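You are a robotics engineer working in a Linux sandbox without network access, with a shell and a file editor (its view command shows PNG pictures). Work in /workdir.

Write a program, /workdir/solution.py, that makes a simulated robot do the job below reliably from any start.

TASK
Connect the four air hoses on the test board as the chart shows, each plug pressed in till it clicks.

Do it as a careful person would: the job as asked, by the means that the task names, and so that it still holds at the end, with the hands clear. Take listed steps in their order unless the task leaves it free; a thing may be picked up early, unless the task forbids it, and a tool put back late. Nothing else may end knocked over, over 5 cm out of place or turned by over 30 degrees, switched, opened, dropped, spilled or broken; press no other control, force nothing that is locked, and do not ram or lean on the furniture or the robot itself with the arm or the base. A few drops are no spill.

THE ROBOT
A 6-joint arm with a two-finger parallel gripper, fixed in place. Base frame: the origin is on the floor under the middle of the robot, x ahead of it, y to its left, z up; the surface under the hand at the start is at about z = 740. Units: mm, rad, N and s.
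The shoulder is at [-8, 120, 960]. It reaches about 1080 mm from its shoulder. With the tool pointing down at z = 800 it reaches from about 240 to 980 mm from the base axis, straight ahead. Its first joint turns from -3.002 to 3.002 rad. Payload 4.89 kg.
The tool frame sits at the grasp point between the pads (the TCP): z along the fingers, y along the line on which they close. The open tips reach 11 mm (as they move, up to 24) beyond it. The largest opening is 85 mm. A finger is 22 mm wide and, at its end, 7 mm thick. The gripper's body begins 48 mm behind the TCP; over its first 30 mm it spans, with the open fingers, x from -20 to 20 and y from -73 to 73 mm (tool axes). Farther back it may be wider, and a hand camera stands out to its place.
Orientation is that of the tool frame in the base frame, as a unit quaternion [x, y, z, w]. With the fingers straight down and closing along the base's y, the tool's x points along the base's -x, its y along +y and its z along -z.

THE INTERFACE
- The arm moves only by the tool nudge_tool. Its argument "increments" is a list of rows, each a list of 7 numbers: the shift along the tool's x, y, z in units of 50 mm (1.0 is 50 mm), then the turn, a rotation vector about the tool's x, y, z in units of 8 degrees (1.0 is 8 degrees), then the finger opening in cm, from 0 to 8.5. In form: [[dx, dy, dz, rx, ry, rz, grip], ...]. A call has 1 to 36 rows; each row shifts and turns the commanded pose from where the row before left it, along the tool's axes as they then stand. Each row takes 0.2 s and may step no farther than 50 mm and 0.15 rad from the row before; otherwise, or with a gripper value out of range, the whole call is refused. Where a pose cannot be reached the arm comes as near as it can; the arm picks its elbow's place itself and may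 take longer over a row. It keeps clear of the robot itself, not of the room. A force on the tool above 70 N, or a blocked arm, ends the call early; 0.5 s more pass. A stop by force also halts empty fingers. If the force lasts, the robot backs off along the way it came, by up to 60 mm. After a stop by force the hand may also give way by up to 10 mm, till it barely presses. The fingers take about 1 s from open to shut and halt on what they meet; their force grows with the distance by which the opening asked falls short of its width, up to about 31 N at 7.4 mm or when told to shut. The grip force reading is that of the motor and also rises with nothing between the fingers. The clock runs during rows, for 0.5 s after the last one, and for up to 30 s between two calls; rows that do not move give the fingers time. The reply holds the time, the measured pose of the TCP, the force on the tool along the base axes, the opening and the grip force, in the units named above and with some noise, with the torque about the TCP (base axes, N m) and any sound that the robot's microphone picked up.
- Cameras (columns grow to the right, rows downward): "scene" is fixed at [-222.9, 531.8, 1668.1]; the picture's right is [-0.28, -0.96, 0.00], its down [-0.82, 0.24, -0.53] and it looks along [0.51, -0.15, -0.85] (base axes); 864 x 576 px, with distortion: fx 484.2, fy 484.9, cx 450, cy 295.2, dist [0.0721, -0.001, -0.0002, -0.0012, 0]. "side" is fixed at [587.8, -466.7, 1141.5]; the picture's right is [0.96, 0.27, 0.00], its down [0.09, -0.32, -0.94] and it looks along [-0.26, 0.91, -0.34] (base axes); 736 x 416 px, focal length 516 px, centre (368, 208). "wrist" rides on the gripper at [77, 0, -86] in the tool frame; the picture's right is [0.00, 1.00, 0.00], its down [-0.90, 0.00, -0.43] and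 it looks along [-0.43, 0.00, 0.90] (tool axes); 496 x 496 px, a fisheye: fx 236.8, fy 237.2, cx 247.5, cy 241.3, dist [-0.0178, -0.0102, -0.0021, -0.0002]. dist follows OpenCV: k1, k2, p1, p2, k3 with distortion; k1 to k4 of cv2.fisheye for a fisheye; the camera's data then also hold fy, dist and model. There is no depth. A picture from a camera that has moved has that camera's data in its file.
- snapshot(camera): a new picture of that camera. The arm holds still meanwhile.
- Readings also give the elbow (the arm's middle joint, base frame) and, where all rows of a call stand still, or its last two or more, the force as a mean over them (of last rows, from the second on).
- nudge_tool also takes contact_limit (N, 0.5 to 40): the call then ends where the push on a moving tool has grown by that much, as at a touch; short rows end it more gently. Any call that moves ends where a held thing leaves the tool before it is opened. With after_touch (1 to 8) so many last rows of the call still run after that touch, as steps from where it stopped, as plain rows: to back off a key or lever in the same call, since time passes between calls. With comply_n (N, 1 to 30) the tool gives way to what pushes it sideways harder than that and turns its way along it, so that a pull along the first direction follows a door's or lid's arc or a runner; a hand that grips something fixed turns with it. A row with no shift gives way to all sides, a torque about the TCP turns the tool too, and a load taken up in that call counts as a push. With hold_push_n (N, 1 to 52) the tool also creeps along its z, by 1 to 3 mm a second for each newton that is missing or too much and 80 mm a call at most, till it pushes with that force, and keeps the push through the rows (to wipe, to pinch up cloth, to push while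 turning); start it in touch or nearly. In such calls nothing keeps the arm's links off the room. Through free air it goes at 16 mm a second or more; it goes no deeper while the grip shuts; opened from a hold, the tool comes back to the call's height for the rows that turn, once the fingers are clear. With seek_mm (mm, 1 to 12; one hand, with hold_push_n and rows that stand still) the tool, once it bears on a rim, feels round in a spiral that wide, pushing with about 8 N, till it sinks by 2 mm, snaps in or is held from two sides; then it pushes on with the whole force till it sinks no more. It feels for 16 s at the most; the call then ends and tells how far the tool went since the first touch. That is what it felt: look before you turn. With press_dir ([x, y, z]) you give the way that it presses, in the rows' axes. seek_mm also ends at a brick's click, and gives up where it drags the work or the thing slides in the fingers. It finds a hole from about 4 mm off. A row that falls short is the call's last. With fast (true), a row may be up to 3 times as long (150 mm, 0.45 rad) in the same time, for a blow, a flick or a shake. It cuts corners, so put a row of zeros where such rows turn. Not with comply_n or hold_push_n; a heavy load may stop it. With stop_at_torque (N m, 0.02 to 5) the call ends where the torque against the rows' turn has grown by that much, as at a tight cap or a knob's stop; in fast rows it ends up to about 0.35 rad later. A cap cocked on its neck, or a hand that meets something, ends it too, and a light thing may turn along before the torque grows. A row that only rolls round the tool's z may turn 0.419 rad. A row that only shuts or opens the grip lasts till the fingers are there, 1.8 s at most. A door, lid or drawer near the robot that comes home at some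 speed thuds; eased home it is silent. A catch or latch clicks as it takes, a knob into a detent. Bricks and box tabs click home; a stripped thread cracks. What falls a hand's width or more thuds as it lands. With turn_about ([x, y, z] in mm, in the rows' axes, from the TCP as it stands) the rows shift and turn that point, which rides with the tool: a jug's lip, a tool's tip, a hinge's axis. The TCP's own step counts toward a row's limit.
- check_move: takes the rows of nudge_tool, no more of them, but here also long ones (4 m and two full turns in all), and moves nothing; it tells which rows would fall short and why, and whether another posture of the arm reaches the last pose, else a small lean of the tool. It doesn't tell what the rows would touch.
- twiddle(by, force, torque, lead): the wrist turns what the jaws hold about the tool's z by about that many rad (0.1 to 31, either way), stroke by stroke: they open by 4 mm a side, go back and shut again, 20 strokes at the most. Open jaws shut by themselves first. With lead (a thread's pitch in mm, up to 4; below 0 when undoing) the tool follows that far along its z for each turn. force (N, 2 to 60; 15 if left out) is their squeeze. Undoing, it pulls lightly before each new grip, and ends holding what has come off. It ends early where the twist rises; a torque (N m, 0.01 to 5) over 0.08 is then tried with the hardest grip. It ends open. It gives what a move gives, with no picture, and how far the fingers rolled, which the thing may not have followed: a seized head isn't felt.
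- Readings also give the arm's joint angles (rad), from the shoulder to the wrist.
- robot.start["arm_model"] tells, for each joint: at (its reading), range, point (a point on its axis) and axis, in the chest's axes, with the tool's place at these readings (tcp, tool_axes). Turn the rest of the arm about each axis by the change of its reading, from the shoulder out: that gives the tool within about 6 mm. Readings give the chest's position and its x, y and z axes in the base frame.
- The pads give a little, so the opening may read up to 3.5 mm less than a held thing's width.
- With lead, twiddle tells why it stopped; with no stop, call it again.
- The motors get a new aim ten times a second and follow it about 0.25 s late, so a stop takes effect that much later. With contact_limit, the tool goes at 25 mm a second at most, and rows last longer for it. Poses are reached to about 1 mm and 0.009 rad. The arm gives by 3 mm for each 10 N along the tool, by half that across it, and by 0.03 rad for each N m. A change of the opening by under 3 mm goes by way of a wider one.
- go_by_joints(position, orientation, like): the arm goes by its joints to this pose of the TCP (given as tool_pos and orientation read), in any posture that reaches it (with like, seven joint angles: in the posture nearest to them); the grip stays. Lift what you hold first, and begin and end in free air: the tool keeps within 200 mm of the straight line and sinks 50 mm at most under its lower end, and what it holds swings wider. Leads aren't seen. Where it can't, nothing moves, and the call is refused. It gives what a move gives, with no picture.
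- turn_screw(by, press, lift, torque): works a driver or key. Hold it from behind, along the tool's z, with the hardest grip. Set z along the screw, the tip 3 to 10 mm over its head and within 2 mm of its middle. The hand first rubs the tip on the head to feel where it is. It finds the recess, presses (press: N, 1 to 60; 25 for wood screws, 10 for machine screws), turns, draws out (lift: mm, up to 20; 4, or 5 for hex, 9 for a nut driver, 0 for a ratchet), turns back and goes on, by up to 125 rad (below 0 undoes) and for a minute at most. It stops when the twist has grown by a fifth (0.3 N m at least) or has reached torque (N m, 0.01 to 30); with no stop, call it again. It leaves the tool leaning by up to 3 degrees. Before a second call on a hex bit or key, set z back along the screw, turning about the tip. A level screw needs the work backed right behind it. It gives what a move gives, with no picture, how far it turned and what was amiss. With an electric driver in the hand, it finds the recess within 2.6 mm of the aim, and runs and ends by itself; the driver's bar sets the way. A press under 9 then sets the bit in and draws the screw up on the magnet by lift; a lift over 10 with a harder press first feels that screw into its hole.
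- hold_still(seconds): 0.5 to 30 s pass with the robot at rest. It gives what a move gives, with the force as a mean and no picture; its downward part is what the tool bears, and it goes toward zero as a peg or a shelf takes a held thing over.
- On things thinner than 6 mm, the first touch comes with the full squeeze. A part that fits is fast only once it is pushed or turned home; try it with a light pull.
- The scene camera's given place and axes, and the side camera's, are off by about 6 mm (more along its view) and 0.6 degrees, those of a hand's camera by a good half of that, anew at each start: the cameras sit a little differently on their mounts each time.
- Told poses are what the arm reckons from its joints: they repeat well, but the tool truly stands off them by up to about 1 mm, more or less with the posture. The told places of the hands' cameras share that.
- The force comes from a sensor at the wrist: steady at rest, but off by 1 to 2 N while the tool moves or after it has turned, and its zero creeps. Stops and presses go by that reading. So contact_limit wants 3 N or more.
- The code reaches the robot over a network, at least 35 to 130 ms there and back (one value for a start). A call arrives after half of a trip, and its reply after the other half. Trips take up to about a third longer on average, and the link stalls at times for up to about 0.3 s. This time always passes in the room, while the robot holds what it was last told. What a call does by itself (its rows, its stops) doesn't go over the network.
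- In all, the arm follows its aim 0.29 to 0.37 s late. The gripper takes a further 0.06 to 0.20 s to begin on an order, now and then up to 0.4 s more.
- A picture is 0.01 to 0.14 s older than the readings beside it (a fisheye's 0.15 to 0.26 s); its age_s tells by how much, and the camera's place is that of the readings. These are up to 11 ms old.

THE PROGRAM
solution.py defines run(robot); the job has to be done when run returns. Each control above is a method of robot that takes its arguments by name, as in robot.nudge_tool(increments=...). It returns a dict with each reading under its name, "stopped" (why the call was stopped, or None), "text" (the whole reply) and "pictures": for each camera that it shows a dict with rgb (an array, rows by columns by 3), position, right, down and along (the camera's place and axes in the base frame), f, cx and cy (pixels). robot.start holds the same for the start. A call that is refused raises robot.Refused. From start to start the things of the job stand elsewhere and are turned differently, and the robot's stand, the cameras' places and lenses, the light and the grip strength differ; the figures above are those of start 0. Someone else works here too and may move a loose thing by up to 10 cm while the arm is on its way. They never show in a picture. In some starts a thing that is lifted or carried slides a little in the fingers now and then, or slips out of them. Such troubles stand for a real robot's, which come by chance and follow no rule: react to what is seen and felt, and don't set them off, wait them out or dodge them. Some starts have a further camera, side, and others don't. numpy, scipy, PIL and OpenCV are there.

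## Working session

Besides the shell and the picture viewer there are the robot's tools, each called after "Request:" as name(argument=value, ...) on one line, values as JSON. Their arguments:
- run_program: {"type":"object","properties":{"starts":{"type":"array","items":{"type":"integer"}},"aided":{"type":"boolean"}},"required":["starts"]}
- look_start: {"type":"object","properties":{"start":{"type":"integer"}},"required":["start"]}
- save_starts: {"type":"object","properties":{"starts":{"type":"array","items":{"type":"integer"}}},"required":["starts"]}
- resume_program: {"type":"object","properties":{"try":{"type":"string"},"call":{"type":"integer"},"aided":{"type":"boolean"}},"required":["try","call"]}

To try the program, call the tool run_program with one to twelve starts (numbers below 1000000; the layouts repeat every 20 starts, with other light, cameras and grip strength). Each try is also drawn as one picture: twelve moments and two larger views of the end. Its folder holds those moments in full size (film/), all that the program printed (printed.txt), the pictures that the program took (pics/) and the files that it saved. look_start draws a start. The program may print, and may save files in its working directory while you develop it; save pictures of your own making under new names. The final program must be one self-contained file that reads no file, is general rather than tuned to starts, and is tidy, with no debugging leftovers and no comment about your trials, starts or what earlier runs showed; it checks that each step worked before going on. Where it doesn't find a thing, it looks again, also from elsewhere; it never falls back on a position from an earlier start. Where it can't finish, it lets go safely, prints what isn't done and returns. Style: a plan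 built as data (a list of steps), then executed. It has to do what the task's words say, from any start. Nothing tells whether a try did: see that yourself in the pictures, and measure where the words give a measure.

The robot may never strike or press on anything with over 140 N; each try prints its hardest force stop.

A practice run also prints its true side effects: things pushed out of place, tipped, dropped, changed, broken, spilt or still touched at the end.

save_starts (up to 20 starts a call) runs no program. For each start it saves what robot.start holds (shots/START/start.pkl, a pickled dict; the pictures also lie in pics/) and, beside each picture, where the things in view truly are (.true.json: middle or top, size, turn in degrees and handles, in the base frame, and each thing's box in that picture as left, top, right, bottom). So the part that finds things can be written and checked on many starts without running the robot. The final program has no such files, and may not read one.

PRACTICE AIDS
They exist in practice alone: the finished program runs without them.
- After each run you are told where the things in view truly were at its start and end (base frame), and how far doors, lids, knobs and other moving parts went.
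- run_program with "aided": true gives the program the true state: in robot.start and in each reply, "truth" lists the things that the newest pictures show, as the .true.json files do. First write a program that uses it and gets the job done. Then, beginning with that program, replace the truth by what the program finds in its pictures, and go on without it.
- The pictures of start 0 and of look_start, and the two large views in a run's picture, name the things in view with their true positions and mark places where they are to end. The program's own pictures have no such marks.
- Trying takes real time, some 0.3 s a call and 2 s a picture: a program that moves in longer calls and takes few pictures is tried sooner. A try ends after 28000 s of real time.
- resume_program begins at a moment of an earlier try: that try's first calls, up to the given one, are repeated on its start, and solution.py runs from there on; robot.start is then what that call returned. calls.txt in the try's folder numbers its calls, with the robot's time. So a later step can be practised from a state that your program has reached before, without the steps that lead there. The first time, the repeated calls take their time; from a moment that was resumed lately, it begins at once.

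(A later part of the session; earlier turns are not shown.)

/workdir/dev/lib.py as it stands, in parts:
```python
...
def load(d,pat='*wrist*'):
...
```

```bash
cd /workdir && cat src/07_planner.py
```

```text
# ---------------------------------------------------------------- choosing poses

Grasp = namedtuple("Grasp", "pose held lean opening cost")

TIP_OVER_PORT = 4.0
LEANS, BEST_LEAN = np.radians([40, 45, 50, 55, 60]), np.radians(50)
ANY_LEANS = np.radians([-30, -15, 0, 15, 30, 45, 60])


def grasp_pose(plug, lean, skew=0.0, roll=0.0, higher=0.0):
    """The tool pose that takes a plug from behind, leaning over its hose, and the plug as it is then held."""
    down = turn(roll * plug.nose) @ unit(across(-UP - 0.01, plug.nose))
    ahead = turn(skew * down) @ plug.nose
    cos, sin, tip = np.cos(lean), np.sin(lean), pad_tip(16)
    R = frame(cos * down + sin * ahead, cos * ahead - sin * down)
    nose, below = np.array([cos, 0, sin]), np.array([-sin, 0, cos])
    depth = 11 * abs(sin) + tip * cos - (BODY_FLAT - 1 - higher)
    along = 11 * cos + tip * sin + TIP_OVER_PORT - BODY_HALF if lean > 0.6 else tip * sin
    held = Plug(depth * below + along * nose, nose)
    return Pose(plug.centre - R @ held.centre, R), held


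def holding(held, plug, toward):
    """The tool pose that brings a held plug into the given pose, the fingers pointing as near toward as can be."""
    R = frame(plug.nose, toward) @ frame(held.nose, UP).T
    return Pose(plug.centre - R @ held.centre, R)


def seat_pose(held, port, facing):
    """The tool pose in which a held plug sits home in a port."""
    return holding(held, Plug(port + BODY_HALF * UP, -UP), facing)


def tipped(held, tip_shift):
    """A held plug after it has tipped between the pads, so that its tip lies farther from the camera."""
    pivot = held.centre - GRIP_BEHIND * held.nose
    nose = turn([0, -tip_shift / (NOSE_TIP + GRIP_BEHIND), 0]) @ held.nose
    return Plug(pivot + GRIP_BEHIND * nose, nose)


def backed(pose, distance):
    return shifted(pose, -distance * pose.R[:, 2])


def placed(points, poses):
    """Points of the tool frame at each of the poses."""
    return np.array([points @ pose.R.T + pose.p for pose in poses])


class Planner:
    """Judges tool poses by how clear the arm stays and how freely its joints can move."""

    def __init__(self, room, kin):
        self.room, self.kin = room, kin

    def margins(self, poses, opening, extra=()):
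        """For each pose, the gap around the hand and the arm, and how awkward the posture is (inf: impossible)."""
        joints, at = self.kin.solve(np.array([pose.p for pose in poses]), np.array([pose.R for pose in poses]))
        spheres = hand_spheres(opening)
        hand = self.room.gap(placed(spheres[:, :3], poses), extra) - spheres[:, 3]
        forearm = at["knuckle"] + (self.kin.elbow_side - self.kin.wrist_side) * at["side"]
        links = np.stack([at["wrist"], at["knuckle"], (at["wrist"] + at["knuckle"]) / 2, forearm,
                          (forearm + at["knuckle"]) / 2, 0.75 * forearm + 0.25 * at["elbow"]], 1)
        arm = self.room.gap(np.nan_to_num(links)) - np.array([68, 68, 50, 68, 55, 55])
        spare = np.minimum(joints - self.kin.limits[:, 0], self.kin.limits[:, 1] - joints).min(1)
        spare = np.minimum.reduce([spare, np.sin(joints[:, 4]) - 0.2, joints[:, 2] - 0.3])
        out = np.sum((at["knuckle"] - self.kin.base) * np.cross(at["side"], UP), -1)
        out = out + 0.4 * np.maximum(at["knuckle"][:, 2] - self.kin.base[2] - 60, 0)
        awkward = 2 * ramp(-spare, -0.35, -0.05) + 3 * ramp(-out, -260, -170)
        return np.minimum(hand.min(1), arm.min(1)), np.where((spare > 0.05) & (out > 165), awkward, np.inf)

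    def costs(self, courses, opening, extra=()):
        """A cost for each course of poses (all of one length): infinite where it can't be done."""
        gap, awkward = self.margins(sum(courses, []), opening, extra)
        gap, awkward = gap.reshape(len(courses), -1).min(1), awkward.reshape(len(courses), -1).max(1)
        return np.where(gap > 1, 4 * ramp(-gap, -14, 0) ** 2 + awkward, np.inf)

    def pad_gaps(self, poses, opening, extra=()):
        return self.room.gap(placed(pad_points(opening), poses), extra).min(1)

    def grasps(self, plug, leans, neighbours):
        """The ways to take a plug, with their costs."""
        extra = [plug_solid(other, self.room.board.origin[2]) for other in neighbours]
        rolls = [0.0] if abs(plug.nose[2]) < 0.4 else np.arange(-5, 7) * np.pi / 6
        ways = list(itertools.product(leans, (0, -0.14, 0.14, -0.28, 0.28), rolls, (0.0, 1.5)))
        poses, helds = zip(*(grasp_pose(plug, *way) for way in ways))
        found = []
        for opening in (34.0, 25.0):
            costs = self.costs([[shifted(pose, rise * UP) for rise in (0, 25, 60, 110)] for pose in poses], opening, extra)
            pads = np.minimum.reduce([self.pad_gaps([shifted(pose, rise * UP) for pose in poses], width, extra)
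                                      for width, rise in ((opening, 0), (opening, 12), (17, 0))])
            around = self.pad_gaps([shifted(pose, 3 * UP) for pose in poses], opening + 3, extra)
            for (lean, skew, _, higher), pose, held, cost, pad, near in zip(ways, poses, helds, costs, pads, around):
                if pad > -0.3 and np.isfinite(cost) and 16 + 34 * abs(skew) < opening - 3:
                    cost += 16 * skew ** 2 + higher + (34 - opening) / 12 + ramp(-near, -3, 0)
                    found.append(Grasp(pose, held, lean, opening, cost))
        return sorted(found, key=lambda grasp: grasp.cost)

    def twists(self, start, poses):
        """A cost for how far the wrist rolls, and so twists the hose, from the start to each pose."""
        joints, _ = self.kin.solve(np.array([pose.p for pose in [start] + poses]),
                                   np.array([pose.R for pose in [start] + poses]))
        return 0.12 * np.nan_to_num(joints[1:, 5] - joints[0, 5]) ** 2

    def facings(self, grasp, port, trail):
        """(cost, direction) for the ways to stand over a port; the hose should trail away from the hand."""
        ways = [heading(angle) for angle in np.arange(36) * np.pi / 18]
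        seats = [seat_pose(grasp.held, port, way) for way in ways]
        costs = self.costs([[seat, shifted(seat, 45 * UP), backed(seat, 35), shifted(backed(seat, 35), 70 * UP)]
                            for seat in seats], 28)
        costs += self.twists(grasp.pose, seats) + [0.7 * angle_between(way, trail) ** 2 for way in ways]
        return sorted(((cost, way) for cost, way in zip(costs, ways) if np.isfinite(cost)), key=lambda way: way[0])

    def deliveries(self, plug, neighbours, port, trail):
        """(cost, grasp, facing) for the ways to take a plug and to put it into a port, the best first."""
        grasps, found = self.grasps(plug, LEANS, neighbours), []
        for lean in LEANS:
            for grasp in [grasp for grasp in grasps if grasp.lean == lean][:2]:
                found += [(grasp.cost + cost + 2 * abs(lean - BEST_LEAN), grasp, facing)
                          for cost, facing in self.facings(grasp, port, trail)[:3]]
        return sorted(found, key=lambda way: way[0])

    def route(self, arm, goal, lowest):
        """Waypoints to the goal, over the lowest height at which the arm keeps well clear."""
        best, bench_z = (-np.inf, None), self.room.board.origin[2]
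        for height in lowest + np.array([0, 50, 100, 160, 220, -50, -100]):
            ends = [Pose(np.r_[end.p[:2], max(end.p[2], bench_z + height)], end.R) for end in (arm.aim, goal)]
            try:
                gap, awkward = self.margins([ends[0]] + self.kin.between(*ends, step=25, swivel=0.1), arm.grip)
            except Trouble:
                continue
            score = min(gap.min(), 25) - 100 * np.isinf(awkward[1:]).any()
            if score > best[0]:
                best = (score, ends + [goal])
        if best[0] < 0:
            raise Trouble("there is no free way for the arm")
        return best[1]

    def resting_places(self, colour, held, source, tied, overview):
        """Poses in which a held plug may be laid down and be taken well again, the best first.

        The hose comes from the source; if it is tied there, the place has to be within its reach.
        """
        room, found = self.room, []
        ring = 38 * np.array([heading(angle) for angle in np.arange(12) * np.pi / 6])
        disc = np.array([ring * share for share in np.linspace(0, 1.2, 16)])
        others = np.max([overview.tint[other] * ~overview.decoy[other] for other in COLOURS if other != colour], 0)
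        others = cv2.dilate(others.astype(np.float32), np.ones((7, 7)))
        for u, v in itertools.product(np.arange(-400, 401, 20), np.arange(-90, 141, 15)):
            spot = room.board.world([u, v, 0])
            spot[2], away = room.support(spot), across(spot - source, UP)
            if np.abs(room.gap(spot + ring + 4 * UP) - 4).max() < 0.6 and 150 < length(away) < (300 if tied else 380):
                clutter = overview.view.sample(spot + disc, others).mean()
                found += [(12 * clutter + abs(length(away) - 240) / 100 + abs(yaw) + ramp(-v, 50, 110),
                           Plug(spot + BODY_FLAT * UP, turn(yaw * UP) @ unit(away))) for yaw in (0, 0.6, -0.6)]
        places = []
        for cost, plug in sorted(found, key=lambda entry: entry[0])[:24]:
            pose, grasps = holding(held, plug, -UP), self.grasps(plug, [BEST_LEAN], [])
            pose = shifted(pose, max(0.5, 1 - self.pad_gaps([pose], 16)[0]) * UP)
            cost += self.costs([[pose, shifted(pose, 50 * UP)]], 34)[0] + (grasps[0].cost if grasps else np.inf)
            if np.isfinite(cost):
                places.append((cost, pose, plug))
        return [place[1:] for place in sorted(places, key=lambda place: place[0])]

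    def go(self, arm, goal, lowest, **pace):
        if not arm.move(*self.route(arm, goal, lowest), rest=2, **pace):
            raise Trouble("the hand was stopped on its way")
        arm.aim = arm.pose
```

```bash
cd /workdir && cat src/08_eyes.py src/09_job.py
```

```text
# ---------------------------------------------------------------- looking around

TRAVEL_HEIGHT = 270.0
SAFE_Z = BENCH_Z + 320

# What to look at on the board, from how far, turned from v by how much, and how far leaning.
BOARD_TOUR = [((-150, 40, 0), 330, 1.3, 0.0), ((-330, 20, 0), 330, 0.0, 0.0), ((-40, 70, 53), 230, -0.6, 0.5),
              ((0, 280, 130), 330, 0.0, 0.8), ((40, 70, 53), 230, 0.6, 0.5), ((150, 40, 0), 330, -1.3, 0.0),
              ((330, 20, 0), 330, 0.0, 0.0)]
CHART_TOUR = [((0, 280, 130), 420, 0.0, 0.6), ((-80, 280, 130), 380, -0.3, 0.7), ((80, 280, 130), 380, 0.3, 0.7)]
SEARCH_PLACES = [(u, v, 0) for u in (-400, -210, 0, 210, 400) for v in (-50, 130)]


class Eyes:
    """Takes the wrist camera to where it can see, and keeps what it has learnt about the room."""

    def __init__(self, arm):
        self.arm = arm
        self.board = self.white = self.room = self.planner = self.overview = None
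        self.views = []

    def tour_view(self, place, distance, yaw, lean):
        self.arm.move(self.arm.gaze(self.board.world(place), distance, turn(yaw * UP) @ self.board.v, lean), rest=2)
        self.arm.aim = self.arm.pose
        return self.arm.picture()

    def find_board(self):
        """Finds the board roughly, then measures it and the camera's mount from several sides."""
        arm = self.arm
        score, self.board = max((spot_board(View(picture)) for picture in arm.robot.start["pictures"].values()),
                                key=lambda found: found[0])
        arm.move(Pose(np.r_[arm.aim.p[:2], max(arm.aim.p[2], SAFE_Z)], arm.aim.R))
        for swing in (0.8, 0.0, 1.6, -0.8, None):
            if score > 5:
                arm.move(shifted(arm.gaze(self.board.world([0, 40, PORT_HEIGHT]), 300, self.board.v), 80 * UP))
                self.views = [self.tour_view((0, 40, PORT_HEIGHT), 300, 0.0, 0.0)]
                score, self.board = spot_board(self.views[0])
                if score > 4.5 and self.measure_board():
                    return
            if swing is not None:
                arm.move(shifted(arm.aim, 60 * UP), arm.gaze(520 * heading(swing) + BENCH_Z * UP, 480, heading(swing)),
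                         rest=2)
                score, self.board = spot_board(arm.picture())
        raise Trouble("the board is not to be seen")

    def measure_board(self):
        arm, marks = self.arm, BoardMarks()
        self.board, arm.mount, agreeing = marks.fit(self.views, self.board, np.zeros(6), 12)
        if agreeing[0] < 5:
            return False
        for stop in BOARD_TOUR:
            self.views.append(self.tour_view(*stop))
            self.board, arm.mount, _ = marks.fit(self.views, self.board, arm.mount, 7)
        self.board, arm.mount, agreeing = marks.fit(self.views, self.board, arm.mount, 2.5)
        self.white = white_of(self.views[0], self.board)
        return sum(agreeing) >= 30

    def find_chart(self):
        """Reads the chart, from other places too if need be. Gives the two ports of each colour."""
        ahead = max(self.views, key=lambda view: view.R[:, 2] @ self.board.v)
        for view in itertools.chain([ahead], (self.tour_view(*stop) for stop in CHART_TOUR)):
            try:
                chart, ports = read_chart(view, self.board, self.white)
            except Trouble:
                continue
            self.room = Room(self.board, chart, self.arm.kin)
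            self.planner = Planner(self.room, self.arm.kin)
            return ports
        raise Trouble("the chart cannot be read")

    def find_hoses(self):
        sights = [Sight(view, self.white, self.room) for view in self.views if view.tool.R[2, 2] < -0.95]
        for colour in COLOURS:
            self.room.loose[colour] = [plug for _, plug in find_plugs(sights, colour, self.room)[:2]]

    def sight(self):
        return Sight(self.arm.picture(), self.white, self.room)

    def look(self, target, distance, facing, lean=0.0):
        """A sight of the target, with the hand as nearly facing that way as the room allows."""
        arm = self.arm
        ways = list(itertools.product((0, 0.35, -0.35, 0.7, -0.7, 1.1, -1.1, 1.6, -1.6, 2.2, -2.2), (1, 0.5), (0, 50, 110)))
        poses = [arm.gaze(target, distance + farther, turn(yaw * UP) @ facing, lean * share)
                 for yaw, share, farther in ways]
        eyes = placed(arm.camera.p, poses)
        lines = target + unit(eyes - target)[:, None] * np.arange(22, 160, 8)[:, None]
        costs = self.planner.costs([[pose] for pose in poses], 85) + 4 * (self.room.gap(lines).min(1) < 4)
        costs += [1.2 * abs(yaw) + 2 * (1 - share) + farther / 35 for yaw, share, farther in ways]
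        if not np.isfinite(costs.min()):
            raise Trouble("the camera cannot get there")
        arm.grip = 85.0
        self.planner.go(arm, poses[costs.argmin()], TRAVEL_HEIGHT)
        return self.sight()

    def search(self, colour):
        """The loose plugs of a colour: looks where they were last, then all over the bench."""
        room = self.room
        last = np.mean([plug.centre for plug in room.loose[colour]] or [self.board.origin], 0)
        places = [last] + sorted(self.board.world(SEARCH_PLACES), key=lambda place: length(place - last))
        sights = []
        for place in places:
            try:
                sights.append(self.look(np.r_[place[:2], self.board.origin[2]], 345, self.board.v))
            except Trouble:
                continue
            found = find_plugs(sights[-3:], colour, room)[:2 - list(room.seated.values()).count(colour)]
            if found:
                self.overview, room.loose[colour] = sights[-1], [plug for _, plug in found]
                return room.loose[colour]
        raise Trouble(f"no loose {colour} plug is to be seen")

    def examine(self, colour, plug):
        """The exact pose of a plug, from close by on both sides, and the other plugs that lie around it."""
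        side = unit(np.cross(UP, plug.nose + 0.01))
        sights = [self.look(plug.centre, 190, facing, 0.6)
                  for facing in sorted((side, -side), key=lambda facing: -facing @ self.board.v)]
        score, plug = plug_at(sights, colour, plug.centre, self.room)
        if score < 0.3:
            raise Trouble(f"the {colour} plug is not where it seemed to be")
        rest_z = self.room.support(plug.centre) + BODY_FLAT
        if abs(plug.centre[2] - rest_z) < 1.5 and abs(plug.nose[2]) < 0.05:
            plug = Plug(np.r_[plug.centre[:2], rest_z], unit(across(plug.nose, UP)))
        around = [other for tint in COLOURS for _, other in find_plugs(sights, tint, self.room, 3)]
        return plug, [other for other in around if 12 < length(other.centre - plug.centre) < 200]

    def confirm(self, colour, plug):
        """With the open hand right over a plug: checks that it still lies as it did."""
        glimpses, axes = [Glimpse(self.sight(), colour, plug.centre)], frame(plug.nose, UP + 0.01)
        now = fit_plug(glimpses, plug, lambda trial: np.r_[(trial.centre - plug.centre) @ axes * [5, 0.3, 0.3],
                                                           60 * (trial.nose @ axes[:, 0])])
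        seen, visible = glimpses[0].evidence(now)[0]
        if seen < 0.4 * visible or length(now.centre - plug.centre) > 4 or angle_between(now.nose, plug.nose) > 0.2:
            raise Trouble(f"the {colour} plug has moved")

    def inspect(self, ports):
        """For each of these ports, how far its plug stands above the seat; infinite where there is none."""
        bare = Room(self.board, self.room.chart, self.arm.kin)
        views = [self.look(self.board.world([u, 70, PORT_HEIGHT]), 370, turn(yaw * UP) @ self.board.v, lean).view
                 for u, yaw, lean in ((-110, -1.2, 0.6), (-60, 0, 0.55), (60, 0, 0.55), (110, 1.2, 0.6))]
        sights, heights = [Sight(view, self.white, bare) for view in views], {}
        for port in ports:
            place = self.board.port(port)
            nearest = sorted(sights, key=lambda sight: length(sight.view.p - place))[:3]
            seen, height = standing_out(nearest, self.room.seated[port], place)
            heights[port] = height if seen > 0.5 else np.inf
        return heights


# ---------------------------------------------------------------- handling plugs

CARRY_HEIGHT = 180.0
HOSE_REACH = 320.0
PLUG_GRIP = (12.5, 17.6)
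RIM_HEIGHT = 12.2
FEEL_FORCE, PRESS_FORCE = 7.0, 21.0
TIP_GUESSES = [(0, 0), (-3, 0), (3, 0), (-6, 0), (-9, 0), (6, 0), (0, 2.5), (0, -2.5)]


class Hand:
    """Takes plugs, presses them into ports and lays them down."""

    def __init__(self, arm, eyes):
        self.arm, self.eyes, self.room, self.planner = arm, eyes, eyes.room, eyes.planner
        self.colour = self.held = None

    def check_grip(self):
        if self.arm.opening < PLUG_GRIP[0]:
            raise Trouble(f"the {self.colour} plug is not between the fingers")

    def lower(self, goal):
        """Goes down to the goal or till something is in the way. Tells how far short it stays."""
        for _ in range(4):
            before = self.arm.pose.p
            if self.arm.move(goal, rest=1, contact_limit=8) or length(self.arm.pose.p - before) < 1.5:
                break
        return length(self.arm.pose.p - goal.p)

    def take(self, colour, plug, grasp):
        arm = self.arm
        arm.grip = grasp.opening
        self.planner.go(arm, shifted(grasp.pose, 35 * UP), TRAVEL_HEIGHT)
        arm.settle(shifted(grasp.pose, 16 * UP))
        self.eyes.confirm(colour, plug)
        if self.lower(grasp.pose) > 3.2:
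            raise Trouble(f"the fingers met something beside the {colour} plug")
        short = (grasp.pose.p - arm.pose.p) @ arm.pose.R * [1, 0, 1]
        arm.set_grip(0)
        if not PLUG_GRIP[0] < arm.opening < PLUG_GRIP[1]:
            arm.set_grip(grasp.opening)
            raise Trouble(f"the fingers did not close on the {colour} plug alone")
        self.colour, self.held = colour, Plug(grasp.held.centre + short, grasp.held.nose)
        arm.move(shifted(arm.aim, 60 * UP), step=15)
        self.check_grip()

    def carry(self, goal):
        try:
            self.planner.go(self.arm, goal, CARRY_HEIGHT, step=25, swivel=0.1)
        finally:
            self.check_grip()

    def press(self, seat, unloaded, limit):
        """Goes down by small steps, yielding sideways, till the plug snaps in or pushes back with the limit."""
        arm, touched = self.arm, False
        for _ in range(30):
            force, off = arm.force - unloaded, arm.pose.p - seat.p
            if force[2] > limit or "snap" in arm.heard or off[2] < -7:
                break
            touched = touched or length(force) > 2.5
            aside = 0.8 * arm.give(across(force, UP)) if touched else -0.7 * across(off, UP)
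            arm.move(shifted(arm.aim, aside - (2.0 if off[2] > RIM_HEIGHT + 2.5 else 1.3) * UP), rest=3)
            self.check_grip()
        return arm.pose.p[2] - seat.p[2]

    def ease(self, unloaded):
        """Takes the push off the plug."""
        self.arm.move(shifted(self.arm.aim, self.arm.give(self.arm.force - unloaded - 3 * UP)), rest=3)

    def insert(self, port, facing):
        """Feels for the port's mouth with the plug's tip and presses the plug in till it clicks."""
        arm, place = self.arm, self.room.board.port(port)
        self.carry(shifted(seat_pose(self.held, place, facing), 34 * UP))
        self.held = held_plug(self.eyes.sight(), self.colour, self.held)
        for ahead, beside in TIP_GUESSES:
            seat = seat_pose(tipped(self.held, ahead), place + beside * np.cross(UP, facing), facing)
            arm.settle(shifted(seat, (RIM_HEIGHT + 6) * UP))
            arm.wait()
            unloaded, arm.heard = arm.force, ""
            if self.press(seat, unloaded, FEEL_FORCE) < RIM_HEIGHT - 3.5:
                self.press(seat, unloaded, PRESS_FORCE)
            self.ease(unloaded)
            if "snap" in arm.heard:
                self.room.seated[port] = self.colour
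                self.let_go(28, 35)
                return
            arm.move(shifted(arm.aim, (seat.p[2] + RIM_HEIGHT + 6 - arm.pose.p[2]) * UP), step=4, rest=1)
            self.check_grip()
        raise Trouble(f"the {self.colour} plug did not click into {port}")

    def let_go(self, opening, back):
        arm = self.arm
        arm.set_grip(opening)
        self.colour = self.held = None
        arm.aim = arm.pose
        arm.move(backed(arm.aim, back), shifted(backed(arm.aim, back), 110 * UP), step=20, rest=1)

    def lay_down(self):
        """Lays the held plug on a free spot, in a way that suits the next grasp."""
        room, colour, here = self.room, self.colour, self.arm.pose.p
        tied = [room.board.port(port) for port, seated in room.seated.items() if seated == colour]
        source = (tied + [plug.centre for plug in room.loose[colour]] + [room.board.origin])[0]
        for pose, plug in self.planner.resting_places(colour, self.held, source, bool(tied), self.eyes.overview):
            if self.arm.can_reach(shifted(pose, CARRY_HEIGHT * UP), pose):
                self.planner.go(self.arm, shifted(pose, 25 * UP), CARRY_HEIGHT, step=25, swivel=0.1)
                break
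        else:
            plug = Plug(np.r_[here[:2], room.support(here) + BODY_FLAT], -UP)
            pose = shifted(self.arm.pose, plug.centre - here)
        self.lower(pose)
        room.loose[colour] = room.loose[colour][:1 - len(tied)] + [plug]
        self.let_go(30, 0)

    def get_clear(self):
        """After a trouble: lays down whatever is held and rises."""
        arm = self.arm
        arm.aim = arm.pose
        arm.move(Pose(np.r_[arm.aim.p[:2], max(arm.aim.p[2], self.room.board.origin[2] + 130)], arm.aim.R), step=15, rest=1)
        if self.held and arm.opening > 2:
            self.lay_down()
        elif self.held:
            self.room.loose[self.colour] = [Plug(arm.pose.p, -UP)]
            self.let_go(30, 0)


# ---------------------------------------------------------------- the job

Step = namedtuple("Step", "action args")
TRIES = 6


class Job:
    def __init__(self, robot):
        self.arm = Arm(robot)
        self.eyes = Eyes(self.arm)
        self.hand = self.room = self.planner = None
        self.ports, self.failed_grasps = {}, []

    def survey(self):
        self.eyes.find_board()
        self.ports = self.eyes.find_chart()
        self.eyes.find_hoses()
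        self.room, self.planner, self.hand = self.eyes.room, self.eyes.planner, Hand(self.arm, self.eyes)

    def connections(self):
        """The steps that are left. Hoses that lie near their ports go first, so that the others are drawn over them."""
        def distance(colour, port):
            return min([length(plug.centre - self.room.board.port(port)) for plug in self.room.loose[colour]] or [900])

        steps = []
        for colour in sorted(COLOURS, key=lambda colour: min(distance(colour, port) for port in self.ports[colour])):
            ports = self.ports[colour]
            if distance(colour, ports[0]) > HOSE_REACH + 40:
                ports = sorted(ports, key=lambda port: distance(colour, port))
            steps += [Step(self.connect, (colour, port)) for port in ports if port not in self.room.seated]
        return steps

    def ways(self, colour, port, plug, neighbours):
        """(cost, grasp, facing) for bringing this plug into the port; grasps that have failed come last."""
        room = self.room
        ends = [room.board.port(seat) for seat, seated in room.seated.items() if seated == colour]
        ends += [other.centre for other in room.loose[colour] if length(other.centre - plug.centre) > 15]
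        trail = across((ends + [plug.centre])[0] - room.board.port(port), UP)
        ways = self.planner.deliveries(plug, neighbours, room.board.port(port), trail)
        return sorted(((cost + self.grudge(grasp), grasp, facing) for cost, grasp, facing in ways), key=lambda way: way[0])

    def grudge(self, grasp):
        return sum(3 + 4 * (smallest_turn(grasp.pose.R, pose.R) < 0.12)
                   for pose in self.failed_grasps if length(pose.p - grasp.pose.p) < 20)

    def take(self, colour, plug, grasp):
        self.failed_grasps.append(grasp.pose)
        self.hand.take(colour, plug, grasp)
        self.failed_grasps.clear()
        self.room.loose[colour] = [other for other in self.room.loose[colour] if length(other.centre - plug.centre) > 15]

    def connect(self, colour, port):
        """Brings a loose plug of this colour into the port; one that lies badly is first laid elsewhere."""
        room, place = self.room, self.room.board.port(port)

        def effort(plug):
            known = [other for plugs in room.loose.values() for other in plugs if other is not plug]
            return min([way[0] for way in self.ways(colour, port, plug, known)] + [20]) + length(plug.centre - place) / 100

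        for _ in range(3):
            plug, neighbours = self.eyes.examine(colour, min(self.eyes.search(colour), key=effort))
            for cost, grasp, facing in self.ways(colour, port, plug, neighbours)[:8]:
                seat = seat_pose(grasp.held, place, facing)
                if cost < 11 and self.arm.can_reach(shifted(grasp.pose, 150 * UP), grasp.pose, shifted(seat, 100 * UP), seat):
                    self.take(colour, plug, grasp)
                    self.hand.insert(port, facing)
                    room.loose[colour] = [Plug(place + unit(other.centre - place) * min(length(other.centre - place), HOSE_REACH),
                                               other.nose) for other in room.loose[colour]]
                    return
            self.move_aside(colour, plug, neighbours)
        raise Trouble(f"the {colour} plug cannot be taken well")

    def move_aside(self, colour, plug, neighbours):
        grasps = self.planner.grasps(plug, ANY_LEANS, neighbours)
        for grasp in sorted(grasps, key=lambda grasp: grasp.cost + self.grudge(grasp) + abs(grasp.lean))[:8]:
            if self.arm.can_reach(shifted(grasp.pose, 150 * UP), grasp.pose):
                self.take(colour, plug, grasp)
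                self.hand.lay_down()
                return
        raise Trouble(f"the fingers cannot get at the {colour} plug")

    def inspect(self):
        """Looks at every plug that was pressed in."""
        self.heights = self.eyes.inspect(list(self.room.seated))

    def withdraw(self):
        self.eyes.look(self.room.board.world([0, 20, 0]), 420, self.room.board.v)

    def execute(self, plan):
        for step in plan:
            for _ in range(TRIES):
                try:
                    step.action(*step.args)
                    break
                except Trouble as trouble:
                    print(f"{step.action.__name__} {' '.join(step.args)}: {trouble}")
                    if self.hand:
                        self.hand.get_clear()


def run(robot):
    job = Job(robot)
    job.execute([Step(job.survey, ())])
    job.execute(job.connections() + [Step(job.inspect, ()), Step(job.withdraw, ())])
    print("Not done:", [step.args for step in job.connections()])
```

```bash
cd /workdir && cat dev/log.py dev/lib.py dev/sum.py dev/lg.sh dev/pm.py dev/t4.py dev/top.py; ls runs
```

```text
# ---- development logging
import pickle, time, functools, traceback
np.set_printoptions(precision=1,suppress=True,linewidth=220)
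class G: job=None; robot=None; f=None; stack=[]
def LOG(*a):
    if G.f is None: G.f=open('log.txt','w')
    print('[%d t%.0f]'%(G.robot.calls,G.robot.last['clock']),*a,file=G.f,flush=True)
def loc(p):
    b=G.job.eyes.board
    return b.local(p) if b is not None else np.asarray(p)
def show(x):
    b=G.job.eyes.board
    if isinstance(x,Plug):
        if length(x.centre)<100: return 'Held(%s lean %.1f skew %.1f)'%(x.centre,np.degrees(np.arctan2(x.nose[2],x.nose[0])),np.degrees(x.nose[1]))
        return 'Plug(%s %d° p%.1f)'%(loc(x.centre),np.degrees(bearing(x.nose@b.R)),np.degrees(np.arcsin(np.clip(x.nose[2],-1,1))))
    if isinstance(x,Grasp): return 'Grasp(lean %d open %d cost %.1f head %d)'%(round(np.degrees(x.lean)),x.opening,x.cost,np.degrees(bearing(x.pose.R[:,0]@b.R)))
    if isinstance(x,Pose): return 'Pose(%s)'%loc(x.p)
    if isinstance(x,np.ndarray) and x.shape==(3,) and abs(length(x)-1)<1e-3: return '%d°'%np.degrees(bearing(x@b.R))
    if isinstance(x,(list,tuple)): return '['+', '.join(show(y) for y in x[:4])+']'
    if isinstance(x,dict): return '{'+', '.join('%s:%s'%(k,show(v)) for k,v in x.items())+'}'
    if isinstance(x,(float,np.floating)): return '%.1f'%x
    if isinstance(x,(Sight,Step)): return type(x).__name__
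    return str(x)
def truth(c=None):
    return ' '.join('%s%s y%d t%d'%(t['name'][0],loc(t['centre']).round().astype(int),(t['yaw']-45+180)%360-180,t['tilt']) for t in G.robot.truth or [] if t['name'].endswith(' plug') and t['name'].split()[0] in COLOURS and (c is None or t['name'].startswith(c)))
class Logged:
    def __init__(s, robot):
        s._r=robot; s.start=robot.start; s.Refused=robot.Refused; s.n=0; s.last=robot.start; s.calls=0; s.truth=None
    def __getattr__(s, name):
        f=getattr(s._r,name)
        def call(**kw):
            rep=f(**kw); s.calls+=1
            if name=='snapshot':
                s.n+=1; cam=kw['camera']; tag=kw.get('tag') or next((t for t in G.stack[::-1] if t not in ('look','press','carry','lower')),'x')
                pickle.dump(dict(pic=dict(rep['pictures'][cam]),p=np.array(s.last['tool_pos']),R=Rotation.from_quat(s.last['orientation']).as_matrix(),opening=s.last['opening'],truth=rep.get('truth'),call=s.calls,tag=tag,seated=dict(G.job.room.seated) if G.job.room else {}),open(f's{s.calls:04d}_{cam}_{tag}.pkl','wb'))
                s.truth=rep.get('truth')
            elif name=='check_move':
                if rep.get('would fall short'): LOG('    check',rep['text'][:160].replace('\n',' '))
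            else:
                s.last=rep
                if rep['stopped'] or rep.get('heard') or np.abs(rep['contact_force']).max()>25: LOG('    !',G.stack[-1],(rep['stopped'] or '')[:60],rep.get('heard') or '',loc(rep['tool_pos']),rep['contact_force'],rep['opening'])
                if G.stack and G.stack[-1]=='press':
                    F=np.array(rep.get('mean force',rep['contact_force']))-G.zero; G.trace+=' %.1f:%.0f/%.0f'%(rep['tool_pos'][2]-G.seat.p[2],F[2],length(F[:2]))
            return rep
        return call
def trace(cls,name,before=False,after=None,quiet=False):
    f=getattr(cls,name)
    @functools.wraps(f)
    def g(self,*a,**k):
        G.stack.append(name)
        if name=='press': G.seat,G.zero,G.trace=a[0],a[1],''
        if before: LOG(' '*len(G.stack)+name,*[show(x) for x in a])
        try:
            r=f(self,*a,**k)
            if not quiet: LOG(' '*len(G.stack)+name,'->',show(r),after(self,*a) if after else '')
            return r
        except Trouble as e:
            LOG(' '*len(G.stack)+name,'TROUBLE',e,truth())
            if not getattr(e,'shot',0):
                e.shot=1
                for cam in ('wrist','scene'): G.stack.append('trouble'); G.robot.snapshot(camera=cam); G.stack.pop()
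                LOG('   truth',truth())
            raise
        finally: G.stack.pop()
    setattr(cls,name,g)
def cal(self,*a):
    e=G.job.eyes; pickle.dump((e.board.values,G.job.arm.mount,tuple(G.job.arm.camera),e.white,e.room.chart.values),open('cal.pkl','wb'))
    return '%s chart %s %s'%(e.board.values,loc(e.room.chart.origin),show(e.room.loose))
def scene(self,*a):
    G.robot.snapshot(camera='scene'); T=[t for t in G.robot.truth or [] if t['name'].endswith(' plug')]
    for port,c in G.job.room.seated.items():
        z=[loc(t['centre'])[2] for t in T if t['name'].startswith(c) and length(loc(t['centre'])[:2]-PORTS[port])<6]
        if T and (not z or z[0]>65.3): LOG('    ! SEAT',port,z)
    return truth(a[0]) if a else ''

trace(Job,'survey',after=cal); trace(Job,'connect',True,scene); trace(Job,'move_aside',True); trace(Job,'inspect',after=lambda s:scene(s)); trace(Job,'withdraw',quiet=True)
trace(Eyes,'search',after=lambda s,c:truth(c)); trace(Eyes,'examine',after=lambda s,c,p:truth(c)); trace(Eyes,'confirm',quiet=True); trace(Eyes,'inspect'); trace(Eyes,'look',quiet=True)
trace(Hand,'take',True,lambda s,*a:'%s open %.1f'%(show(s.held),s.arm.opening)); trace(Hand,'insert',True,quiet=True); trace(Hand,'carry',after=lambda s,g:'F %s open %.1f'%(s.arm.force,s.arm.opening))
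trace(Hand,'press',after=lambda s,seat,*a:'%s | off %s open %.1f'%(G.trace,(s.arm.pose.p-seat.p)[:2],s.arm.opening)); trace(Hand,'lower'); trace(Hand,'lay_down',after=lambda s:show(s.room.loose)); trace(Hand,'get_clear',quiet=True)
_held_plug=held_plug
def held_plug(sight,colour,held):
    r=_held_plug(sight,colour,held); d=r.centre-held.centre
    LOG('    held: axial %.1f side %.1f skew %.1f'%(d@held.nose,d[1],np.degrees(r.nose[1])),'expect',loc(sight.view.tool.p+sight.view.tool.R@(r.centre+3*r.nose)),truth(colour)); return r
_init=Job.__init__
def init(self,robot):
    G.robot=Logged(robot); G.job=self; _init(self,G.robot)
Job.__init__=init
import glob,pickle,sys,time
src=''.join(open(f).read() for f in sorted(glob.glob('/workdir/src/0*.py')))
exec(compile(src,'/workdir/v/all.py','exec')); open('/workdir/v/all.py','w').write(src)
CAM=Pose(np.array([76.8,0,-86.2]),Rotation.from_matrix([[0.0,-0.9026,-0.4305],[1.0,0,0],[0,-0.4305,0.9026]]).as_matrix())
np.set_printoptions(precision=2,suppress=True,linewidth=170)
def load(d,pat='*wrist*'):
    try: b,m=pickle.load(open(d+'/cal.pkl','rb'))[:2]
    except Exception: b,m=[0,0,740,0],np.zeros(6)
    out=[]; cam=CAM
    try: cam=Pose(*pickle.load(open(d+'/cal.pkl','rb'))[2])
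    except Exception: pass
    for f in sorted(glob.glob(d+'/s'+pat+'.pkl')):
        x=pickle.load(open(f,'rb'))
        c=HandView(x['pic'],x['p'],x.get('opening',85),cam,m) if 'wrist' in f else View(x['pic']); c.x=x; c.name=f; out.append(c)
    return Placement(*b),out
def save(n,rgb): cv2.imwrite(n,np.ascontiguousarray(rgb[...,::-1]))
def tile(ims,cols):
    ims=list(ims)
    while len(ims)%cols: ims.append(ims[0]*0)
    return np.vstack([np.hstack(ims[i:i+cols]) for i in range(0,len(ims),cols)])
def truth_plugs(vs):
    T={}
    for v in vs:
        for t in v.x['truth'] or []:
            if 'plug' in t['name'] and t['name'].split()[0] in COLOURS:
                n=turn(UP*np.radians(t['yaw']))@[0,-1,0]
                T[t['name'],tuple(t['centre'])]=(t['name'].split()[0],Plug(np.array(t['centre'])-3*n,n),t['tilt'])
    return list(T.values())
def crop(s,c,place,plug=None,half=45,Z=3):
    v=s.view; x,y=v.project(place).round().astype(int)
    def cut(im): 
        im=np.pad(im,((half,half),(half,half),(0,0)))[max(y,0):max(y,0)+2*half,max(x,0):max(x,0)+2*half]
        return cv2.resize(np.ascontiguousarray(im),(2*half*Z,2*half*Z),interpolation=cv2.INTER_CUBIC)
    a=cut(v.rgb); m=cut((np.dstack([s.tint['brass'],s.tint[c],(s.hand|s.decoy[c])*0.6])*255).astype(np.uint8))
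    if plug is not None:
        for im in (a,m):
            for mid,h,r in PLUG_PARTS[:3]:
                side=unit(np.cross(plug.nose,plug.centre-v.p))
                P=[plug.centre+plug.nose*(mid+i*h)+j*r*side for i,j in ((-1,-1),(-1,1),(1,1),(1,-1))]
                cv2.polylines(im,[np.int32(((v.project(np.array(P))-(x-half,y-half)+.5)*Z-.5)*16)],True,(255,0,255),1,cv2.LINE_AA,4)
    return np.vstack([a,m])
def world(d):
    c=pickle.load(open(d+'/cal.pkl','rb')); b,vs=load(d); k=int(d.split('start')[1])%20
    kin=Kinematics(pickle.load(open(f'/workdir/shots/{k}/start.pkl','rb')))
    if len(c)>3: white,chart=c[3],Placement(*c[4])
    else: white=white_of(vs[0],b); chart=read_chart(vs[4],b,white)[0]
    room=Room(b,chart,kin); return b,vs,white,room,Planner(room,kin)
import sys,glob,re
for d in sum((sorted(glob.glob(f'/workdir/runs/{a}*'),key=lambda s:int(s.split('start')[1])) for a in sys.argv[1:]),[]):
    try: L=open(d+'/log.txt').read().split('\n')
    except Exception: continue
    out=[]; cur=''; pokes=0; lasttr=None
    for l in L:
        m=re.match(r'\[(\d+) t(\d+)\] +(.*)',l)
        if not m: continue
        n,t,s=m.groups()
        if s.startswith('connect ') and '->' not in s and 'TROUBLE' not in s: out.append('| '+s.split()[1][0]+':'+s.split()[-1])
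        elif s.startswith('take ->'): o=float(s.split()[-1]); out.append('' if 15.5<o<16.5 else 'o%.1f'%o)
        elif s.startswith('held:'):
            a=float(s.split()[2]); out.append('' if abs(a)<2 else 'ax%.1f'%a)
        elif s.startswith('press ->') and float(s.split()[2])>8.7: out.append('rim%s'%s.split()[2])
        elif s.startswith('carry ->'):
            F=[float(x) for x in re.search(r'\[(.*?)\]',s).group(1).split()]
            if max(map(abs,F))>4.5: out.append('F%s'%F)
        elif s.startswith('move_aside ') and '->' not in s and 'TROUBLE' not in s: out.append('ASIDE@'+n)
        elif 'TROUBLE' in s:
            w=re.split(r' [rgby]\[',s.split('TROUBLE')[1])[0].strip()
            if w!=lasttr or int(n)>lastn+3: out.append('<%s@%s %s>'%(s.split()[0],n,w))
            lasttr=w; lastn=int(n)
        elif s.startswith('!') and 'snap' not in s and 'changed by as much' not in s: out.append('{%s@%s}'%(s[2:90],n))
        elif s.startswith('inspect -> {'): out.append('| '+' '.join(x.split(':')[0][-4:].strip()+':'+x.split(':')[1] for x in s[12:-2].split(', ') if not abs(float(x.split(':')[1].strip('} ')))<1.5))
    print(d.split('/')[-1],'t'+t,' '.join(x for x in out if x))
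#!/bin/sh
# lg.sh run from to
awk -v a=$2 -v b=$3 '{n=substr($1,2)+0; if(n>=a&&n<=b)print}' /workdir/runs/$1/log.txt | grep -v "connect TROUBLE\|insert TROUBLE\|  truth " | sed -E 's/(TROUBLE[^[]*) [rgby]\[.*/\1/' | cut -c1-${4:-200}
import sys,glob,pickle,cv2,numpy as np
# pm.py cols height run:call[:x0,y0,x1,y1] ...
cols,h=int(sys.argv[1]),int(sys.argv[2]); ims=[]
for a in sys.argv[3:]:
    r,*rest=a.split(':')
    for c in rest[0].split(','):
        fs=sorted(glob.glob(f'/workdir/runs/{r}/s0*.pkl'),key=lambda f:abs(int(f.split('/')[-1][1:5])-int(c)))
        f=fs[0]; im=pickle.load(open(f,'rb'))['pic']['rgb'][...,::-1]
        if len(rest)>1: x0,y0,x1,y1=map(int,rest[1].split(',')); im=im[y0:y1,x0:x1]
        elif 'scene' in f: im=im[40:540,170:670]
        im=cv2.resize(np.ascontiguousarray(im),None,fx=h/im.shape[0],fy=h/im.shape[0],interpolation=cv2.INTER_AREA if h<im.shape[0] else cv2.INTER_CUBIC)
        cv2.putText(im,r[4:]+' '+f.split('/')[-1][:-4],(3,14),0,0.5,(0,255,255),1); ims.append(im)
w=max(i.shape[1] for i in ims)
ims=[np.pad(i,((0,h-i.shape[0]),(0,w-i.shape[1]),(0,0))) for i in ims]
while len(ims)%cols: ims.append(ims[0]*0)
cv2.imwrite('/workdir/v/m.png',np.vstack([np.hstack(ims[i:i+cols]) for i in range(0,len(ims),cols)]))
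exec(open('dev/lib.py').read())
ims=[]
for d in sorted(glob.glob('runs/007*')+glob.glob('runs/012_start[0247]')):
    b,vs,white,room,pl=world(d); vs=[v for v in vs[:8] if v.tool.R[2,2]<-0.95]; S=[Sight(v,white,room) for v in vs]
    for c in COLOURS: room.loose[c]=[p for _,p in find_plugs(S,c,room)[:2]]
    u,v=np.meshgrid(np.arange(-520,520,2.),np.arange(260,-180,-2.)); P=b.world(np.stack([u,v,u*0+3],-1))
    M={}
    for c in COLOURS:
        w=[s.view.sample(P,(s.clear&~s.hand&~s.decoy[c]).astype(np.float32))/length(P-s.view.p)**6 for s in S]
        m=sum(wi*s.view.sample(P,s.tint[c]) for wi,s in zip(w,S))/(sum(w)+1e-18)
        for o in COLOURS:
            for p in room.loose[o]:
                if o!=c: m[length(P-p.centre-3*p.nose)<29]=0
        M[c]=cv2.morphologyEx(m.astype(np.float32),cv2.MORPH_OPEN,np.ones((1,1)))>0.35
    out=[]
    for a,c in itertools.combinations(COLOURS,2):
        da=ndimage.distance_transform_edt(~M[a])*2; g=np.sort(da[M[c]])[5]
        if g<60: out.append('%s-%s %.0f'%(a[0],c[0],g))
    print(d,out)
    im=np.dstack([M['red']|M['yellow'],M['green']|M['yellow'],M['blue']]).astype(np.uint8)*255; cv2.putText(im,d[14:],(240,20),0,0.7,(255,255,255),2); ims.append(im)
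save('v/m.png',tile(ims,3))
exec(open('dev/lib.py').read())
seen={}
for d in sorted(glob.glob('runs/007*')+glob.glob('runs/01[1-9]_*')):
    if glob.glob(d+'/cal.pkl'): seen[int(d.split('start')[1])%20]=d
ims=[]
for k,d in sorted(seen.items()):
    b,vs=load(d,'00[0-2]*wrist*' if '007' not in d else '*wrist*'); vs=[v for v in vs[:9] if v.tool.R[2,2]<-0.95]
    out=[]
    for sg in (-1,1):
        v=min(vs,key=lambda v:length(b.local(v.p)[:2]-[sg*330,0]))
        us=np.arange(130,520,1.6)*sg; us=us[::sg]; u,w=np.meshgrid(us,np.arange(220,-160,-1.6))
        out.append(v.sample(b.world(np.stack([u,w,u*0+3],-1)),smooth=cv2.INTER_CUBIC))
    im=np.ascontiguousarray(np.hstack(out)); cv2.putText(im,str(k),(3,18),0,0.7,(255,255,0),2); ims.append(im)
save('v/m.png',tile(ims,4))
002_start12
003_start0
004_start0
005_start0
006_start0
007_start1
007_start12
007_start14
007_start16
007_start19
007_start3
007_start5
007_start6
007_start8
007_start9
008_start0
009_start0
009_start1
009_start12
009_start5
010_start0
011_start0
011_start1
011_start12
011_start5
012_start0
012_start2
012_start3
012_start4
012_start6
012_start7
012_start8
012_start9
```

View /workdir/start0/pics/000_scene.png

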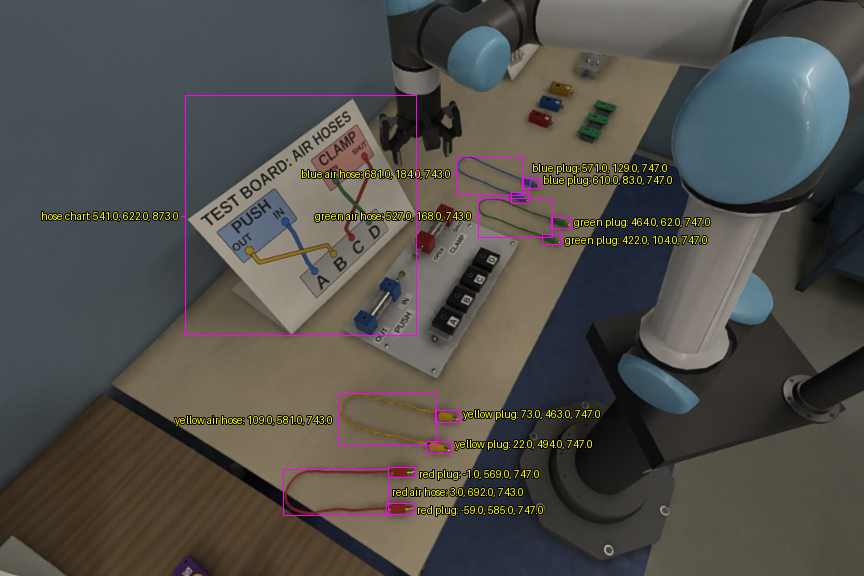

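```bash
cd /workdir && python3 dev/top.py && python3 - <<'E'
import glob,json,numpy as np,pickle
for k in range(20):
    T={}
    for f in glob.glob(f'/workdir/shots/{k}/pics/*.true.json'):
        d=json.load(open(f))
        d=d if isinstance(d,list) else d.get('things',d)
        for t in d:
            T[t['name'],tuple(t.get('centre',t.get('top',[0])))]=t
    if k==0: print(set(n for n,_ in T))
E
```

```text
{'blue plug', 'red air hose', 'red plug', 'blue air hose', 'green plug', 'yellow plug', 'yellow air hose', 'hose chart', 'green air hose'}
```

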